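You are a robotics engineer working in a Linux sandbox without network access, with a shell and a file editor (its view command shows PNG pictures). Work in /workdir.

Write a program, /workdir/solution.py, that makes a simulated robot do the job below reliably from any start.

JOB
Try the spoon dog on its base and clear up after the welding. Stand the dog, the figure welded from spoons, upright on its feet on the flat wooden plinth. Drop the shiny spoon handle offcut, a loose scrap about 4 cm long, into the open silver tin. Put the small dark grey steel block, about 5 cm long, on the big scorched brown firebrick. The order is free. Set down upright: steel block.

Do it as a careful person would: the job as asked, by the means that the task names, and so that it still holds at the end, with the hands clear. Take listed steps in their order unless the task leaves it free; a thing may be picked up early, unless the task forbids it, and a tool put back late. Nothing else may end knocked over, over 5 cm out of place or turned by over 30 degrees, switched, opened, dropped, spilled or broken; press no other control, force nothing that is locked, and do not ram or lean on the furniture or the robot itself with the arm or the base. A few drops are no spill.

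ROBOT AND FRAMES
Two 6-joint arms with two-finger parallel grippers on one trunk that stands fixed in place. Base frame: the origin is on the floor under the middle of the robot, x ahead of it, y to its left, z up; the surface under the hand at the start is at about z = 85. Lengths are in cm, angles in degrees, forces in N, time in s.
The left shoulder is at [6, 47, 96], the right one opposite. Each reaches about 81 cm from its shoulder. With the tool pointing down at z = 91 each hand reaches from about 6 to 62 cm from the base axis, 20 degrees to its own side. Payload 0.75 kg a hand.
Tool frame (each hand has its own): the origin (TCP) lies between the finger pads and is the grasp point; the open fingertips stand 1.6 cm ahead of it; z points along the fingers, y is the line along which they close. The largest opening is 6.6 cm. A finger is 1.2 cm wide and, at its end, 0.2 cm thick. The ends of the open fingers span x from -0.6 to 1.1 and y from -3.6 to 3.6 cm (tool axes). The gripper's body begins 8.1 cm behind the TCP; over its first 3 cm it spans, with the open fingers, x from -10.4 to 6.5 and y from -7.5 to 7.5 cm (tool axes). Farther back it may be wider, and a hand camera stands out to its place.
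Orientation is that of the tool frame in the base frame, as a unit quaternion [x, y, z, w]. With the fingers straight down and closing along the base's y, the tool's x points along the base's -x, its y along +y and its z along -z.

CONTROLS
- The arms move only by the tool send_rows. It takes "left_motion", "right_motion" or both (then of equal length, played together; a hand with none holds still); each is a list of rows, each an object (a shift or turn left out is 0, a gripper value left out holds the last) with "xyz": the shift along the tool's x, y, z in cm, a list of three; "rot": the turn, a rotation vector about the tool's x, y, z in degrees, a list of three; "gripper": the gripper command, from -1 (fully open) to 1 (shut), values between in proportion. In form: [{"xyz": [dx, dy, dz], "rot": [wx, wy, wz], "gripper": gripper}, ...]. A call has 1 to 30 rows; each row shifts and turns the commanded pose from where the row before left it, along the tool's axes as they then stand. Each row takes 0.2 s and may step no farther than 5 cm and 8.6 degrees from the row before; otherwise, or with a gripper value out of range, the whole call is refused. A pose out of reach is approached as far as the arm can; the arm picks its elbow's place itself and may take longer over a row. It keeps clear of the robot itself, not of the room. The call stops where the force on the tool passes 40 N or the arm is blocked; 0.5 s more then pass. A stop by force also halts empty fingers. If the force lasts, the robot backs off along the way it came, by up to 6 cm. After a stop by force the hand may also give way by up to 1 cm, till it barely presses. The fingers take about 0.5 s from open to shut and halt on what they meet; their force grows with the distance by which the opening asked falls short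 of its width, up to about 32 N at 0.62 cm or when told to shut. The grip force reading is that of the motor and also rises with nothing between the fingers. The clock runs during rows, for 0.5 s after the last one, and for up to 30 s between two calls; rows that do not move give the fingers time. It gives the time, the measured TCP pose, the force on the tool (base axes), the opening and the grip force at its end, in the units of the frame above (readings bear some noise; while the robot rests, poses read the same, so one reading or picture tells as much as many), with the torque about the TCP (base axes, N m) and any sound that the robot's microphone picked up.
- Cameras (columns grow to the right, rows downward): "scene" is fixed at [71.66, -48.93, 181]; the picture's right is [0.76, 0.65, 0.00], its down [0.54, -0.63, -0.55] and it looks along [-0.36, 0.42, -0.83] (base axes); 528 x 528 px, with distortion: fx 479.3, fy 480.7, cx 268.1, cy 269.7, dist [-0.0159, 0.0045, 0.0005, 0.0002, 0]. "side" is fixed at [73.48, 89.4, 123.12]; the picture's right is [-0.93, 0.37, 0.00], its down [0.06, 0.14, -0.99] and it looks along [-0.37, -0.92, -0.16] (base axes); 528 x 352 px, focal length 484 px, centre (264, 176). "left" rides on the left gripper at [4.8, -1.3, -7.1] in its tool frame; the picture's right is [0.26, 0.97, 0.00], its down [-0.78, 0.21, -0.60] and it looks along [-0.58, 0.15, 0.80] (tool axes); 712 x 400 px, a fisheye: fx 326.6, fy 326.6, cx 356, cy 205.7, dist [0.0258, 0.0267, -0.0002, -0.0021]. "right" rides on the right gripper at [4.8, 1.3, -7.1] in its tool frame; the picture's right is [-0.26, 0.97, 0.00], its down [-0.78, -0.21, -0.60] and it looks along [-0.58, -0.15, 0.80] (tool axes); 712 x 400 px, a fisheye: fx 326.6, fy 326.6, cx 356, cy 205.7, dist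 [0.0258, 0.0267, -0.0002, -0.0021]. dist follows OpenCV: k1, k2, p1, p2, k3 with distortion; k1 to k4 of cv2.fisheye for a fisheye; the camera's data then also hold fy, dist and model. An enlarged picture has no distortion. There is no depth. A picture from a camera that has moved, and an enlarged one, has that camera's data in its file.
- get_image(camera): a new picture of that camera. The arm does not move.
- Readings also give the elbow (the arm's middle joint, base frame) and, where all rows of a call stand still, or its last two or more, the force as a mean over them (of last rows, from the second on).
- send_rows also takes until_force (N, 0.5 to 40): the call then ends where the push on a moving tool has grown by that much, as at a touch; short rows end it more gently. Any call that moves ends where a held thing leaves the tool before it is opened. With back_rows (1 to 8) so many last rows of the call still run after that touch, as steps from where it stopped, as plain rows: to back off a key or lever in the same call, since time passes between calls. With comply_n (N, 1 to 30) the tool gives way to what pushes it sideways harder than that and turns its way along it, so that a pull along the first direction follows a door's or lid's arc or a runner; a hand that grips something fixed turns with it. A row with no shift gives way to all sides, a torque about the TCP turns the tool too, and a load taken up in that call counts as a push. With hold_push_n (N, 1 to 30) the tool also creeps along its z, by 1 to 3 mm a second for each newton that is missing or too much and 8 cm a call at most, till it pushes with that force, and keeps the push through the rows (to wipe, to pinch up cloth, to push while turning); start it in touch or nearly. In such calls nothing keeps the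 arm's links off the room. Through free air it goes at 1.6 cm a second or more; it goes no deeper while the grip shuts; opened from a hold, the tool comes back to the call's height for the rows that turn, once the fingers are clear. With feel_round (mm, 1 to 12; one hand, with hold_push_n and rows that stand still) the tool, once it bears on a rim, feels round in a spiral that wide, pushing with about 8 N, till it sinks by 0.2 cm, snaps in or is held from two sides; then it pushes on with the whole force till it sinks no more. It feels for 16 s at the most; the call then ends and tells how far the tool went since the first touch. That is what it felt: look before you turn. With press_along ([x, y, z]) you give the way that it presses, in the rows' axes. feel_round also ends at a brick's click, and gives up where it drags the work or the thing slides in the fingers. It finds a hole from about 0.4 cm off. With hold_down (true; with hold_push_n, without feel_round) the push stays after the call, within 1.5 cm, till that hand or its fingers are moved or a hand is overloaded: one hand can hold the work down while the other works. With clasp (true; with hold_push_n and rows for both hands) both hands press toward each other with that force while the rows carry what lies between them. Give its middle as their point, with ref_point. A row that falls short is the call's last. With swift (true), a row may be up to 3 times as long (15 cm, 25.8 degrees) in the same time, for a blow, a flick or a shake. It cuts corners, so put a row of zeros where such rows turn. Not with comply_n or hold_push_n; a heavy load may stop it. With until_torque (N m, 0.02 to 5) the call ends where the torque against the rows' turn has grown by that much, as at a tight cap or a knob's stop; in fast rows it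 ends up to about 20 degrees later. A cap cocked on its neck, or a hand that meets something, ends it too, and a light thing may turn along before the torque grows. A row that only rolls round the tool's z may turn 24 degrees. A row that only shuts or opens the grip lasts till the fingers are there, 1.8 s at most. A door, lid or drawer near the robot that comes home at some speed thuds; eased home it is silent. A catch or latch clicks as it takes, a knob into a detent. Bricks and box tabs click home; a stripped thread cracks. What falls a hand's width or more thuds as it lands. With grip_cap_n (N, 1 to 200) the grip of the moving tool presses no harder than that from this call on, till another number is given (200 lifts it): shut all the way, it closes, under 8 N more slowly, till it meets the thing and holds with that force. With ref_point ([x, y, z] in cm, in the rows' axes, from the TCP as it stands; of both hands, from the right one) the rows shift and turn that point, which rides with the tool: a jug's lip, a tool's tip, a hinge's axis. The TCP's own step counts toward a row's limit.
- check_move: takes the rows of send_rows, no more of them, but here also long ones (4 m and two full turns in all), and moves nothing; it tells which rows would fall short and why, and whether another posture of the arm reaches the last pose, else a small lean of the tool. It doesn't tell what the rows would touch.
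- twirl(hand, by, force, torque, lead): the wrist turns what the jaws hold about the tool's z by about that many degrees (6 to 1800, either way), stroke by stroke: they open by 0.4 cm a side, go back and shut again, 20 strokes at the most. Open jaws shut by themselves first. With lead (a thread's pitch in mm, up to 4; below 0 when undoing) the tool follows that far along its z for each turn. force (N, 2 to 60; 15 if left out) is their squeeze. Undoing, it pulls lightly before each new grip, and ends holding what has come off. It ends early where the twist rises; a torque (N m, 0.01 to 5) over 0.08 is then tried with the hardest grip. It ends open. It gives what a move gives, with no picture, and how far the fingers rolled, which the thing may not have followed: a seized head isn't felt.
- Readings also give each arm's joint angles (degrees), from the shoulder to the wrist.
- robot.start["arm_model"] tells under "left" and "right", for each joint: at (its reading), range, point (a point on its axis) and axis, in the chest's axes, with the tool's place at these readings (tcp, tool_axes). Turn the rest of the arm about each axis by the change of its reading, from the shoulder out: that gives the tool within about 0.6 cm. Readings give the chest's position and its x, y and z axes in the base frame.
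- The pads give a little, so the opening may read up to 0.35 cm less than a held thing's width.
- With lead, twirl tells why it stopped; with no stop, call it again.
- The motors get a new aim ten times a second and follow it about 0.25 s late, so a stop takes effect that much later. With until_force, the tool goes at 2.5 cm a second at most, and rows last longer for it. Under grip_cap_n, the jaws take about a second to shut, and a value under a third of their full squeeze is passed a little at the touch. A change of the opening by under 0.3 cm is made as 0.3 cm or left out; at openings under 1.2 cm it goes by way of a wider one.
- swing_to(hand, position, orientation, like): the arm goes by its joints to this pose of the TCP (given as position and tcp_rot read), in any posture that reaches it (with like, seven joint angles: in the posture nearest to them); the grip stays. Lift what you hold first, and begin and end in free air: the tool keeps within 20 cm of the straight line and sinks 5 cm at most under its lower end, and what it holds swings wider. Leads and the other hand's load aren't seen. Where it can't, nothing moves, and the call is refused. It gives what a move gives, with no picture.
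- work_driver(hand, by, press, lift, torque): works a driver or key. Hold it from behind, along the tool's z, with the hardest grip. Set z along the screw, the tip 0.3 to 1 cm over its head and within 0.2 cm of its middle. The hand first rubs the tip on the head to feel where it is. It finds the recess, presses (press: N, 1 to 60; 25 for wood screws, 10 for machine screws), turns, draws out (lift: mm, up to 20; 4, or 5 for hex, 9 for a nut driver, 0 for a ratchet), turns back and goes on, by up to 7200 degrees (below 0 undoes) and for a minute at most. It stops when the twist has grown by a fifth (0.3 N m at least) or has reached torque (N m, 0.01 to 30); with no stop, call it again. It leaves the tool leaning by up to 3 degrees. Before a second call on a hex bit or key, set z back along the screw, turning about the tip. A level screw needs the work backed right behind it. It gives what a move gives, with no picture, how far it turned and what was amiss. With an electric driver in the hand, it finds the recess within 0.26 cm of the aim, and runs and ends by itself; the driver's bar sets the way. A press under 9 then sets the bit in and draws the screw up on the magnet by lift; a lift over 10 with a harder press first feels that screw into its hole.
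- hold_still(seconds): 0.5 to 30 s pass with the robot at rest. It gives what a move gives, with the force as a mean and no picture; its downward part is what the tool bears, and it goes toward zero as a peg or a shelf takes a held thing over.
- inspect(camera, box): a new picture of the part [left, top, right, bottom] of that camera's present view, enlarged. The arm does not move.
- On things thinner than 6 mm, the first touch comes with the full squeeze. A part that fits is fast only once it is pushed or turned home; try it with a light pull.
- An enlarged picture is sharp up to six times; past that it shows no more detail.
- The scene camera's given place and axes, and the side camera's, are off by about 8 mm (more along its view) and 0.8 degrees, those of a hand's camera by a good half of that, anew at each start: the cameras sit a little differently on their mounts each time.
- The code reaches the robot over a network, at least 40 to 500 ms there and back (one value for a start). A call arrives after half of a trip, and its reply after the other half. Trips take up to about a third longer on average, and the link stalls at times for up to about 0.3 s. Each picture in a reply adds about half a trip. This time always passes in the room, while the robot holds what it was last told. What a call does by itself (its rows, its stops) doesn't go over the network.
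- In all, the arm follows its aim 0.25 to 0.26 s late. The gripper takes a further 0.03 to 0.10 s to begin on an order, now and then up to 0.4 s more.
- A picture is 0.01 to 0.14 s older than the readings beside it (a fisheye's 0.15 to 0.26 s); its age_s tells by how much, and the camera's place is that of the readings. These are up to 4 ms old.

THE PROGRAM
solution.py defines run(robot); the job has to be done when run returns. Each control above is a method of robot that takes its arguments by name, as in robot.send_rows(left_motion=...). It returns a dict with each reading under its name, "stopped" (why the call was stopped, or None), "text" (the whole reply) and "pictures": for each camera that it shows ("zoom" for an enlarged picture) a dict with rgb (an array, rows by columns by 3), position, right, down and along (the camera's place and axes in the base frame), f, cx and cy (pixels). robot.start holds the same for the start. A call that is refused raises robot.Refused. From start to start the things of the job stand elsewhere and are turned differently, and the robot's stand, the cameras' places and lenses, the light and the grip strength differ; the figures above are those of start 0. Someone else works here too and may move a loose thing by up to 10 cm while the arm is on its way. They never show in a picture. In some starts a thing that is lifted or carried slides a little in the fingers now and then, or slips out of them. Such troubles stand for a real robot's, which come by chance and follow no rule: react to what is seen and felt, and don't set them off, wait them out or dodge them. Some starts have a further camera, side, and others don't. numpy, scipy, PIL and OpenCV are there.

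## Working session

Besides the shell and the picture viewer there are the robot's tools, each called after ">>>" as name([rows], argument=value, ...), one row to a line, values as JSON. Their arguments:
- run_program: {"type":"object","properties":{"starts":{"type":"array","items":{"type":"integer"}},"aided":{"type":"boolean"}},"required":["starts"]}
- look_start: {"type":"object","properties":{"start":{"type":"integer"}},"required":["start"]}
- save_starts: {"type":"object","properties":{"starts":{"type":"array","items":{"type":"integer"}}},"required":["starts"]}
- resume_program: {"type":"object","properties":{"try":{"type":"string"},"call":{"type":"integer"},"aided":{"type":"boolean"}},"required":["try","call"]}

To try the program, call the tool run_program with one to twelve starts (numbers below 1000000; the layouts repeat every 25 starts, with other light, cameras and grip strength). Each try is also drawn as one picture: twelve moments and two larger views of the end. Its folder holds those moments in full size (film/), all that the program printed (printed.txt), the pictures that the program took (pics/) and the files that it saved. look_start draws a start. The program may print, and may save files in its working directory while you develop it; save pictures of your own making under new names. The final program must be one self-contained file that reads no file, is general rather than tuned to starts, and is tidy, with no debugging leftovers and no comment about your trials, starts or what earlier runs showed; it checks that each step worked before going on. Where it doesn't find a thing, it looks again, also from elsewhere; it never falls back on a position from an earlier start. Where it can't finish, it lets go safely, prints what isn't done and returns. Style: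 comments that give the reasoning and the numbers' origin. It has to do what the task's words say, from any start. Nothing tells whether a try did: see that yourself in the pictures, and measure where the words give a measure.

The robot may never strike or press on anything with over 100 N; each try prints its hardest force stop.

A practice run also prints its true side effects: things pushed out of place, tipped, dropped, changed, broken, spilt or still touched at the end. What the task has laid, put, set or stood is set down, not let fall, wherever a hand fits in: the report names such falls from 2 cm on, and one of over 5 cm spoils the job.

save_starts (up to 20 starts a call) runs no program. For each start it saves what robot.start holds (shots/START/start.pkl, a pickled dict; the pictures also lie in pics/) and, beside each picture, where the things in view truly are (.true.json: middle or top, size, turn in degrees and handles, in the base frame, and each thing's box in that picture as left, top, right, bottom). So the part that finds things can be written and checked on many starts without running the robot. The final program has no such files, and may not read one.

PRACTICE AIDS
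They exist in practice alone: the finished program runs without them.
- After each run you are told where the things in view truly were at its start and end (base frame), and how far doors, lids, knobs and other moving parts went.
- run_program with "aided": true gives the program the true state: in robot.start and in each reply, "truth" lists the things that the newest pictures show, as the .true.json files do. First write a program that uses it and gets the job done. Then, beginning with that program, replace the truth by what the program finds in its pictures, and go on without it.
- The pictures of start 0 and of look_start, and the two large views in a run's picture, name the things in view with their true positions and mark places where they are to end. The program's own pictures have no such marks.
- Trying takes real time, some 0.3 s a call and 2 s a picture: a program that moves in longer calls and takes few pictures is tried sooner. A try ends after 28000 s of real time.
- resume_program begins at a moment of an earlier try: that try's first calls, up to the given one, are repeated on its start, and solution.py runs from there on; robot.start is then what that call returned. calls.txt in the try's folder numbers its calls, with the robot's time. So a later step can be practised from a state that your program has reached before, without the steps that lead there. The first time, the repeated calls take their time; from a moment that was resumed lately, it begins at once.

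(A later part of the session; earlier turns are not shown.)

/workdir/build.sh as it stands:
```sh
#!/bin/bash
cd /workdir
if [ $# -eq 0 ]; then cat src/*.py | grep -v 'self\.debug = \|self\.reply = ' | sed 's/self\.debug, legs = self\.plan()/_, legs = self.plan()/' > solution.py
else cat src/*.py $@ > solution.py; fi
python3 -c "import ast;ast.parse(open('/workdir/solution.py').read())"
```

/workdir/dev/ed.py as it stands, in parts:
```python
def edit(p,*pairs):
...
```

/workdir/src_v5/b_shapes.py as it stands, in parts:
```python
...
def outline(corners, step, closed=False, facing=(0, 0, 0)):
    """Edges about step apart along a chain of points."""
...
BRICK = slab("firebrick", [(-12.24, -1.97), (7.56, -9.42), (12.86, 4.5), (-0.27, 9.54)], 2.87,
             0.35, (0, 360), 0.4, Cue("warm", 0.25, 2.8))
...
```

```bash
cd /workdir && sed -n 1,60p src/a_geometry.py; sed -n 75,240p src/b_shapes.py
```

```text
"""Stand the spoon dog on its plinth, put the steel block on the firebrick, drop the offcut into the tin.

Things are found by matching their known outlines with the edges in the pictures. The arms'
readings are too rough for a dog whose back is 8 mm wide, so each hand picture is matched with
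a map of the bench's stains, which tells where the hand really is. A planner picks the order,
the arm, the hold and the place for each thing. Every step is checked, by sight or by the
fingers' gap, and what has been moved, has slid or has fallen is sought and planned for anew.
"""

import copy
from collections import namedtuple
from functools import partial
from itertools import permutations, product

import cv2
import numpy as np
from scipy.sparse import csr_matrix
from scipy.sparse.csgraph import dijkstra
from scipy.spatial import ConvexHull, cKDTree
from scipy.spatial.transform import Rotation


# ------------------------------------------------------------------ geometry
# Lengths are in cm. A pose is a 4 x 4 matrix. A "twist" is a small shift and a
# small turn (rotation vector, radians) along the base's axes.

X, Y, Z = np.eye(3)


def unit(v):
    return v / np.linalg.norm(v, axis=-1, keepdims=True).clip(1e-9)


def turn(axis, degrees):
    return cv2.Rodrigues(np.radians(degrees) * np.asarray(axis, float))[0]


def pose(position=(0, 0, 0), axes=np.eye(3)):
    T = np.eye(4)
    T[:3, :3], T[:3, 3] = axes, position
    return T


def shifted(T, shift):
    return pose(T[:3, 3] + shift, T[:3, :3])


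def apply(T, points):
    return np.asarray(points, float) @ T[:3, :3].T + T[:3, 3]


def inverse(T):
    return np.linalg.inv(T)


def heading(T):
    """Degrees from the base's x to the pose's x, seen from above."""
    return np.degrees(np.arctan2(T[1, 0], T[0, 0]))


def border(corners, z, margin, step):
    """Points round a polygon, margin outside it (inside it for a negative margin)."""
    edges = outline(np.c_[corners, np.full(len(corners), z)], step, closed=True)
    return edges[:, :3] + margin * np.cross(edges[:, 3:6], Z)


def carried(T, edges):
    """The edges of a shape that has the pose T."""
    return np.hstack([apply(T, edges[:, :3]), edges[:, 3:6] @ T[:3, :3].T, edges[:, 6:] @ T[:3, :3].T])


# A way to lie: the thing's pose in the level frame of its look. Hooked, it hangs in a bolt hole.
Rest = namedtuple("Rest", "frame look hooked", defaults=[False])
# A quality in which a thing differs from what is round it, by how much, from which height
# up, and what that counts in a score beside the edges' 1.
Cue = namedtuple("Cue", "quality contrast lowest weight", defaults=[0, 0.7])


class Shape:
    """What a thing looks like and what room it takes.

    parts: convex sets of points that together make up the thing.
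    cell: the grid of the search. headings: the range in which to seek.
    enough: the score from which a match is believed, between those of true and false matches.
    """

    def __init__(self, name, edges, parts, cell, headings, enough, cue=None):
        self.name, self.edges, self.parts = name, edges, parts
        self.cell, self.headings, self.enough, self.cue = cell, headings, enough, cue
        self.rests = [Rest(np.eye(4), self)]
        corners = np.vstack(parts)
        self.soles = corners[corners[:, 2] < 0.25]
        self.radius, self.height = np.hypot(*corners[:, :2].T).max(), corners[:, 2].max()
        self.footprint = cv2.convexHull(corners[:, :2].astype(np.float32))[:, 0].astype(float)
        self.body = np.vstack([edges[:, :3]] + [filled(p, p[:, 2].max(), 1.0) for p in parts])
        self.middle, self.small = self.body.mean(0), self.radius < 4
        outermost = corners[ConvexHull(corners, qhull_options="QJ").vertices]  # thinned out, for speed
        self.outermost = outermost[np.unique(np.round(outermost / (self.radius / 6)), axis=0, return_index=True)[1]]
        # Any long edge in the room matches one side of a small thing, but it runs on past the ends.
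        length, width = self.footprint.max(0)
        self.beyond = [outline([(end * (length + 0.5), y, z), (end * (length + 2.5), y, z)], 0.3)
                       for end in (-1, 1) for y in np.linspace(-width, width, 5) for z in (0, self.height)
                       if self.small]

    def may_lie(self, down, look=None, sunk=0.0):
        """Add the rest in which this direction of the thing points down, sunk so deep into a hole."""
        down = unit(np.array(down, float))
        axes = turn(unit(np.cross(down, -Z)), np.degrees(np.arccos(-down[2])))
        corners = np.vstack(self.parts) @ axes.T
        level = corners[:, 2].min() + sunk

        def shown(points):  # one sees some 4 mm down into a hole
            return points[(points[:, :3] @ axes.T)[:, 2] > level - 0.4]

        corners = shown(np.vstack(self.parts)) @ axes.T
        frame = pose(-np.r_[(corners.min(0) + corners.max(0))[:2] / 2, level], axes)
        parts = [apply(frame, shown(part)).clip((-np.inf, -np.inf, 0)) for part in self.parts]
        look = look or Shape(self.name, carried(frame, shown(self.edges)), parts, self.cell, self.headings,
                             self.enough, None if sunk else self.cue)  # a hole's rim would spoil the cue
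        self.rests.append(Rest(frame, look, sunk > 0))

    def rest(self, T, flat=False):
        """The rest that is nearest to the pose T; with flat, of those that need no hole."""
        return max(self.rests, key=lambda rest: rest.frame[2, :3] @ T[2, :3] - 2 * (flat and rest.hooked))

    def resting(self, T, floor):
        """The pose under T in which the thing would lie on a floor at this height."""
        frame = self.rest(T, flat=True).frame
        level = T @ inverse(frame)
        return pose(np.r_[level[:2, 3], floor], turn(Z, heading(level))) @ frame


def slab(name, corners, height, cell, headings, enough, cue):
    solid = np.vstack([np.c_[corners, np.full(len(corners), z)] for z in (0, height)])
    shape = Shape(name, prism(corners, height, 2.5 * cell), [solid], cell, headings, enough, cue)
    shape.body = np.vstack([shape.body, border(corners, height, 0, 0.3)])  # so close that no finger's edge fits between
    return shape


def dome(rim, bulge):
    """A spoon's bowl, as a part."""
    return np.vstack([rim[::4], (rim[::4] + rim.mean(0)) / 2 + bulge])


def lengths(nodes):
    """The straight lengths of a handle, as parts."""
    ends = [np.array([(x, y - w, z), (x, y + w, z)]) for x, y, z, w in nodes]
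    return [np.vstack(pair) for pair in zip(ends, ends[1:])]


# The dog stands on the rims of two spoon bowls; head and ears are three more.
FOOT = oval((-8.6, 3.0, 0), (-1.79, 3.22, 0), (0.27, 2.04, 0), 0.16)
HEAD = oval((4.89, 0, 11.74), (12.13, 0, 11.14), (0, 2.13, 0), 0.17)
EAR = oval((5.83, 1.28, 12.35), (5.21, 2.53, 16.75), (0.07, 1.36, -0.38), 0.23)
LEG = [(-8.76, 2.65, 0.44, 0.28), (-10.12, 2.41, 2.31, 0.15), (-7.37, 1.61, 7.96, 0.67),
       (-8.76, 1.17, 10.72, 0.81), (-9.39, 1.01, 12.04, 0.42)]
BACK = [(-8.75, 0, 10.59, 0.38), (-7.67, 0, 10.58, 0.67), (-3.07, 0, 10.11, 0.42),
        (2.46, 0, 9.43, 0.24), (3.74, 0, 10.23, 0.29), (4.76, 0, 11.77, 0.28)]
TAIL = [(-9.62, 0, 10.71, 0.13), (-10.96, 0, 12.46, 0.2), (-11.69, 0, 14.43, 0.49),
        (-11.93, 0, 16.63, 0.84), (-12.04, 0, 18.24, 0.54)]
DOG = Shape("spoon dog",
            np.vstack([mirrored(np.vstack([outline(FOOT, 0.6, True), outline(EAR, 0.6, True), strip(LEG, 0.6)])),
                       outline(HEAD, 0.6, True), strip(BACK, 0.6), strip(TAIL, 0.6)]),
            [part * [1, side, 1] for part in [dome(FOOT, 0.9 * Z), dome(EAR, -0.6 * X)] + lengths(LEG)
             for side in (-1, 1)] + [dome(HEAD, 0.9 * Z)] + lengths(BACK) + lengths(TAIL),
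            cell=0.25, headings=(0, 360), enough=0.33)

# The offcut is an arch on its two ends. It glints all over, with plain metal round it.
ARCH = [(-2.18, 0, 0.03, 0.24), (-1.3, 0, 0.66, 0.53), (-0.3, 0, 0.99, 0.57), (1, 0, 0.68, 0.5), (2.1, 0, 0.2, 0.34)]
OFFCUT = Shape("offcut",
               np.vstack([strip(ARCH, 0.22)] + [outline([(x, -w, z), (x, w, z)], 0.22) for x, _, z, w in ARCH[::4]]),
               [np.vstack(lengths(ARCH))], cell=0.12, headings=(0, 360), enough=0.5, cue=Cue("busy", 0.4))

# Darkness leads to the block but does not prove it: its top shines, and behind the plate all is dark.
BLOCK = slab("steel block", rectangle(5, 2), 2.4, 0.15, (0, 180), 0.44, Cue("dark", 0.5, weight=0))
PLINTH = slab("plinth", rectangle(26, 13), 2.5, 0.35, (0, 180), 0.72, Cue("warm", 0.8))
BRICK = slab("firebrick", [(-12.24, -1.97), (7.56, -9.42), (12.86, 4.5), (-0.27, 9.54)], 2.87,
             0.35, (0, 360), 0.4, Cue("warm", 0.25, 2.8))
BRICK.body = np.vstack([BRICK.body, outline([(-0.51, 9.79, 2.87), (-12.48, -1.72, 2.87)], 0.3)[:, :3]])  # 3.5 mm of jags

# How things lie after a fall: the faces of their hulls that are stable under their weight.
for way_down in ((0.62, 0, -0.78), (-0.1, 0.98, 0.17), (-0.1, -0.98, 0.17)):  # on its nose or a side
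    DOG.may_lie(way_down)
for way_down in ((0.23, 0, 0.97), (0, 0.98, -0.2)):  # upside down or on edge
    OFFCUT.may_lie(way_down)
for way_down in ((0.47, 0, -0.88), (-0.47, 0, -0.88)):  # or hooked by its crown, with one end down a hole
    OFFCUT.may_lie(way_down, sunk=1.8)
BLOCK.may_lie(Y, slab(BLOCK.name, rectangle(5, 2.4), 2, BLOCK.cell, BLOCK.headings, BLOCK.enough, BLOCK.cue))

TIN_RADIUS, TIN_HEIGHT = 5.0, 11.5
TIN = Shape("tin", outline(ring(0, 0, TIN_HEIGHT, TIN_RADIUS - 0.1), 0.6, True),
            [np.vstack([ring(0, 0, z, TIN_RADIUS)[::3] for z in (0, TIN_HEIGHT)])],
            cell=0.25, headings=(0, 1), enough=0.55)

# The plate's frame lies in its top. It has eight bolt holes and lies about square to the robot.
PLATE_CORNERS = rectangle(30.9, 57.4)
HOLES = [(x, y) for x in (-13.95, 13.8) for y in (-23.33, -8.0, 6.5, 20.6)]
PLATE = Shape("welding plate",
              np.vstack([outline(ring(x, y, 0, 0.8), 0.45, True) for x, y in HOLES]
                        + [prism(PLATE_CORNERS, 2, 1.3) - [0, 0, 2, 0, 0, 0, 0, 0, 0]]),
              [np.c_[PLATE_CORNERS, np.zeros(4)]], cell=0.25, headings=(-20, 20), enough=0.35)


def finger_edges(gap):
    """The fingers' outline as a hand camera sees it: tip, inner and outer edge (tool frame)."""
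    one = np.vstack([outline([(0.88, 0, 1.62), (-0.08, 0, 1.62)], 0.14),
                     outline([(-0.08, 0, 1.62), (-1.76, 0.46, -3)], 0.2),
                     outline([(0.88, 0.2, 1.62), (1.6, 1.75, -2)], 0.17)])
    one[:, 1] += gap / 2
    return mirrored(one)


def finger_parts(gap):
    """Each finger as two convex parts, a wedge and the knuckle on its camera side."""
    wedge = [(x, y, 1.62) for x in (-0.08, 0.88) for y in (0, 0.2)]
    wedge += [(x, y, -7) for x in (-3.2, 2.6) for y in (0.85, 3.9)]
    knuckle = np.vstack([oval((1.0, y, -5.4), (3.45, y, -5.4), (0, 0, 1.25))[::6] for y in (0.65, 2.8)])
    knuckle = np.vstack([knuckle, [(1.9, 0.55, -3.6), (1.9, 2.6, -3.6)]])
    return [(part + gap / 2 * Y) * [1, side, 1] for part in (np.array(wedge), knuckle) for side in (-1, 1)]
```

```bash
cd /workdir && cat src/d_arm.py
```

```text
# ---------------------------------------------------------------------- arms
# Link lengths and the elbow's set-off are those of robot.start["arm_model"].

UPPER_ARM, FOREARM, HAND, SET_OFF = 30.58, 30.0, 20.0, 11.23
FULL_GAP = 6.6
TOOL_AXES = np.column_stack([-Z, Y, X])  # the tool's axes in those of the last link
DOWN = np.column_stack([-X, Y, -Z])


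def forward(shoulder, q):
    """Tool pose, and a point on and the axis of each joint, at the angles q (degrees)."""
    swing = turn(Z, q[0])
    elbow = shoulder + swing @ turn(Y, q[1] + SET_OFF) @ Z * UPPER_ARM
    fore = swing @ turn(Y, q[1] + q[2] - 90)
    wrist = elbow + fore[:, 0] * FOREARM
    rolled = fore @ turn(X, q[3])
    last = rolled @ turn(Y, q[4]) @ turn(X, q[5])
    points = np.array([shoulder, shoulder, elbow, wrist, wrist, wrist])
    axes = np.array([Z, swing[:, 1], swing[:, 1], fore[:, 0], rolled[:, 1], last[:, 0]])
    return pose(wrist + last[:, 0] * HAND, last @ TOOL_AXES), points, axes


def joint_angles(shoulder, T):
    """The elbow-up posture for a tool pose, or for many; out of reach, the arm is left straight."""
    d = T[..., :3, 3] - HAND * T[..., :3, 2] - shoulder
    span = np.linalg.norm(d, axis=-1)
    upper, fore = (np.arccos(np.clip((a * a + span * span - b * b) / (2 * a * span), -1, 1))
                   for a, b in ((UPPER_ARM, FOREARM), (FOREARM, UPPER_ARM)))
    swing, lean = np.arctan2(d[..., 1], d[..., 0]), np.arccos(d[..., 2] / span)
    side = np.stack([-np.sin(swing), np.cos(swing), 0 * swing], -1)
    ahead = np.sin(lean + fore)[..., None] * np.cross(side, Z) + np.cos(lean + fore)[..., None] * Z
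    M = np.stack([ahead, side, np.cross(ahead, side)], -2) @ T[..., :3, :3] @ TOOL_AXES.T
    q = [swing, lean - upper, upper + fore, np.arctan2(M[..., 1, 0], -M[..., 2, 0]),
         np.arccos(M[..., 0, 0].clip(-1, 1)), np.arctan2(M[..., 0, 1], M[..., 0, 2])]
    return np.degrees(np.stack(q, -1)) + [0, -SET_OFF, SET_OFF, 0, 0, 0]


def joint_twists(shoulder, q):
    """Columns: the tool's twist per radian of each joint."""
    T, points, axes = forward(shoulder, q)
    return np.hstack([np.cross(axes, T[:3, 3] - points), axes]).T


def pointing(azimuth, tilt):
    """Tool axes: fingers down, swung out toward the azimuth by tilt, closing level."""
    return turn(Z, azimuth) @ turn(Y, -tilt) @ DOWN


class Arm:
    """One arm, moved in the room's frame.

    The tool lies off its readings much as if each joint were read a few degrees wrong.
    Each hand picture that matches the bench measures that error; the offsets of the
    joints, and of the arm's foot in the room, are fitted to those measurements, with most
    weight on the ones made in a like posture.
    """

    OFFSETS = np.r_[np.radians([1.5, 2, 2, 3, 3, 3]), 1.8, 1.8, 0.4]  # their likely size
    # The joints' ranges less 7 degrees or more. Under 32 degrees the elbow is nearly straight, and
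    # under 15 the wrist's two rolls line up and would have to spin.
    LOWEST, HIGHEST = np.array([(-115, 115), (-70, 62), (32, 160), (-160, 160), (15, 119), (-166, 166)]).T
    # Degrees by which each joint stays behind its order, fitted to small moves to and fro and
    # cut by a tenth against overshoot. The shoulder's share, and its sag, grow per cm of reach.
    STICK = np.array([0.1, 0.23, 0.34, 0.12, 0.2, 0.15])
    STICK_MORE, SAG = np.outer([0.0145, 0.033], np.eye(6)[1])

    def __init__(self, robot, side):
        self.robot, self.side, self.sign = robot, side, 1 if side == "left" else -1
        self.shoulder = np.array([6.0, 47.0 * self.sign, 96.0])
        self.foot, self.bias = self.shoulder, np.zeros(6)  # the shoulder in the room's frame; the joints' offsets
        self.home = pose((24, 47 * self.sign, 114), DOWN)
        self.measured, self.located = [], False
        self.ways = np.zeros(6)  # the sense in which each joint last moved
        self.note(robot.start)
        self.order, self.bearing = self.read, None  # bearing: where the tool would be if nothing held it up
        self.mount = self.find_mount(View(robot.start["pictures"][side]))

    def note(self, reply):
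        """Keep this arm's readings from a reply."""
        self.read = pose(reply[self.side + "_position"],
                         Rotation.from_quat(reply[self.side + "_tcp_rot"]).as_matrix())
        self.gap, self.squeeze = reply[self.side + "_finger_gap"], reply[self.side + "_grip_force"]

    def find_mount(self, view):
        """The camera's pose in the tool frame. It sits up to 1 cm off; the fingers show how."""
        x, told = np.zeros(6), inverse(self.read) @ view.frame
        for reach, finest in ((1.0, 0.2), (0.4, 0.025)):
            x = fit_edges(lambda x: [(view.at(twisted(told, x)), finger_edges(self.gap))],
                          x, [0.4] * 3 + [0.008] * 3, reach, finest)
        return twisted(told, x)

    def error(self, read):
        """The twist from a read pose to the true one, its covariance, and the fitted offsets."""
        q = joint_angles(self.shoulder, read)
        H, b = np.diag(self.OFFSETS ** -2.0), np.zeros(9)
        for then, A, twist, doubt in self.measured:
            # Play and sag: a fifth of a degree a joint on the spot, more in other postures.
            loose = np.radians(0.2 + 0.012 * np.linalg.norm(q - then)) * A[:, :6]
            weighted = np.linalg.solve(doubt + loose @ loose.T + 1e-3 * A[:, 6:] @ A[:, 6:].T, A).T
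            H, b = H + weighted @ A, b + weighted @ twist
        A, offsets = self.slopes(q), np.linalg.solve(H, b)
        return A @ offsets, A @ np.linalg.solve(H, A.T), offsets

    def slopes(self, q):
        """The tool's twist for each of the nine offsets."""
        return np.hstack([joint_twists(self.shoulder, q), np.eye(6, 3)])

    @property
    def tool(self):
        """The tool's true pose, as far as it is known."""
        return twisted(self.read, self.error(self.read)[0])

    def reading_for(self, T):
        """What the arm reads when the tool truly has the pose T."""
        read = T
        for _ in range(3):
            read = twisted(T, -self.error(read)[0])
        return read

    def posture(self, T):
        return joint_angles(self.foot, T)

    def slack(self, T):
        """Degrees left to the nearest joint limit at the tool pose (or poses) T."""
        q = self.posture(T) - self.bias
        return np.minimum(q - self.LOWEST, self.HIGHEST - q).min(-1)

    def send(self, rows):
        """Play the rows. Two still rows at the end let the arm, 0.25 s late, come to rest."""
        rows = rows + [{}, {}]
        for first in range(0, len(rows), 30):
            reply = self.robot.send_rows(**{self.side + "_motion": rows[first:first + 30]})
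            self.note(reply)
            self.reply = reply
            if reply["stopped"] or "out of reach" in reply["text"]:
                return False
        return True

    def aim(self, q):
        """The pose to order so that the joints, moving their present ways, stop at the angles q."""
        reach = np.hypot(*(forward(self.shoulder, q)[1][3] - self.shoulder)[:2])
        return forward(self.shoulder, q + self.ways * (self.STICK + reach * self.STICK_MORE) - reach * self.SAG)[0]

    def steps(self, order):
        """The rows that take the ordered pose on to a new one, within a row's 5 cm and 8.6 degrees."""
        rows = []
        for step in line(self.order, order, 4.9, 8.4):
            twist, self.order = twist_between(np.eye(4), inverse(self.order) @ step), step
            rows.append({"xyz": twist[:3].tolist(), "rot": np.degrees(twist[3:]).tolist()})
        return rows

    def follow(self, poses, pace=3.0):
        """Move through the poses at pace cm a row. False if the arm was stopped.

        Rows are steps of the ordered pose. In free air that is ahead of the tool by what the
        joints stick and sag; while the tool bears on something it has to be remembered.
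        """
        read, rows = self.bearing if self.bearing is not None else self.read, []
        q = joint_angles(self.shoulder, read)
        self.order, self.bearing = self.aim(q), None
        for T in poses:
            for read in line(read, self.reading_for(T), pace, min(7.0, 2.5 * pace)):
                q, before = joint_angles(self.shoulder, read).clip(self.LOWEST - 6, self.HIGHEST + 6), q
                self.ways = np.clip(self.ways + (q - before) / 0.04, -1, 1)
                rows += self.steps(self.aim(q))
        return self.send(rows)

    def move(self, T, within=0.3, pace=2.0, tries=4):
        """Go straight to T, and on by what friction in the joints leaves over."""
        for _ in range(tries):
            if not self.follow([T], pace):
                return False
            distance, angle = apart(self.tool, T)
            if distance < within and angle < 8 * within:
                break
        return True

    def press(self, T, force):
        """Go to T, and sink on from there until the tool bears on something with that force.

        Friction swamps the force readings, but the soft joints are a spring: 14 N a cm at
        45 cm from the shoulder, stiffer nearer in. So the force shows as staying behind.
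        """
        depth = max(0.3, force / 14 * (np.hypot(*(T[:3, 3] - self.foot)[:2]) / 45) ** 2)
        for _ in range(3):
            self.follow([shifted(T, -depth * Z)], 0.15)
            self.bearing = self.reading_for(shifted(T, -depth * Z))
            short = self.tool[2, 3] - T[2, 3]
            if short > -0.25 * depth:
                break
            T = shifted(T, short * Z)

    def relax(self):
        """Stop pressing: order the pose that the tool has. Friction then keeps the joints still."""
        self.ways, self.bearing = np.zeros(6), None
        self.send(self.steps(self.aim(joint_angles(self.shoulder, self.read))))

    def open_to(self, gap):
        self.send([{"gripper": float(np.clip(1 - 2 * gap / FULL_GAP, -1, 1))}, {}])

    def shut(self):
        """Shut in one go, for orders in small steps leave the grip slack. False if a stop halted the fingers."""
        return self.send([{"gripper": 1}, {}])

    @property
    def holding(self):
        """Empty fingers shut to 0; the thinnest thing, the dog's back, leaves 0.2 cm."""
        return self.gap > 0.1 and self.squeeze > 8

    def look(self, bench):
        """A hand picture, placed in the room."""
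        view = View(self.robot.get_image(camera=self.side)["pictures"][self.side]).at(self.mount)
        view = view.without(finger_parts(self.gap), margin=5)
        rows, columns = np.indices(view.open.shape)
        view.open[np.hypot(columns - view.centre[0], rows - view.centre[1]) > 365] = 0  # the lens's dark corners
        return self.place(view, bench.locate)

    def place(self, view, locate):
        """Put a hand picture where locate finds that it was taken, and learn the arm's error from that."""
        twist, doubt, _ = self.error(self.read)
        tool = twisted(self.read, twist)
        found = locate(view, self.mount, tool, doubt + np.diag([0.4] * 3 + [0.02] * 3) ** 2)  # plus play
        self.located = found is not None
        self.debug = tool, found
        if found:
            tool, doubt = found
            q = joint_angles(self.shoulder, self.read)
            self.measured.append((q, self.slopes(q), twist_between(self.read, tool), doubt))
            offsets = self.error(self.read)[2]
            self.foot, self.bias = self.shoulder + offsets[6:], np.degrees(offsets[:6])
        return view.at(tool @ self.mount)
```

```bash
cd /workdir && python3 - <<'EOF'
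import sys; sys.path.insert(0,'dev')
from ed import edit
edit('src/b_shapes.py',
('''BRICK.body = np.vstack([BRICK.body, outline([(-0.51, 9.79, 2.87), (-12.48, -1.72, 2.87)], 0.3)[:, :3]])  # 3.5 mm of jags
''','''# Its broken side has jags that stand 3.5 mm proud of that outline.
BRICK.body = np.vstack([BRICK.body, outline([(-0.51, 9.79, 2.87), (-12.48, -1.72, 2.87)], 0.3)[:, :3]])
'''))
EOF
./build.sh && awk 'length>120' solution.py; grep -n "debug\|self.reply\|open(\|pickle\|truth" solution.py; python3 -m pyflakes solution.py 2>/dev/null; wc -l solution.py; python3 -c "
import ast,collections,re
s=open('solution.py').read(); t=ast.parse(s)
names=[n.name for n in ast.walk(t) if isinstance(n,(ast.FunctionDef,ast.ClassDef))]
print([n for n in names if len(re.findall(r'\b'+n+r'\b',s))<2 and not n.startswith('__')])
import solution"; rm -rf src_v5 __pycache__; cp -r src src_v5; cp solution.py /tmp/solution_v5.py; md5sum solution.py
```

```text
2007 solution.py
[]
dfe7be7cadc3b9e3aa3215c7cf7d1dee  solution.py
```

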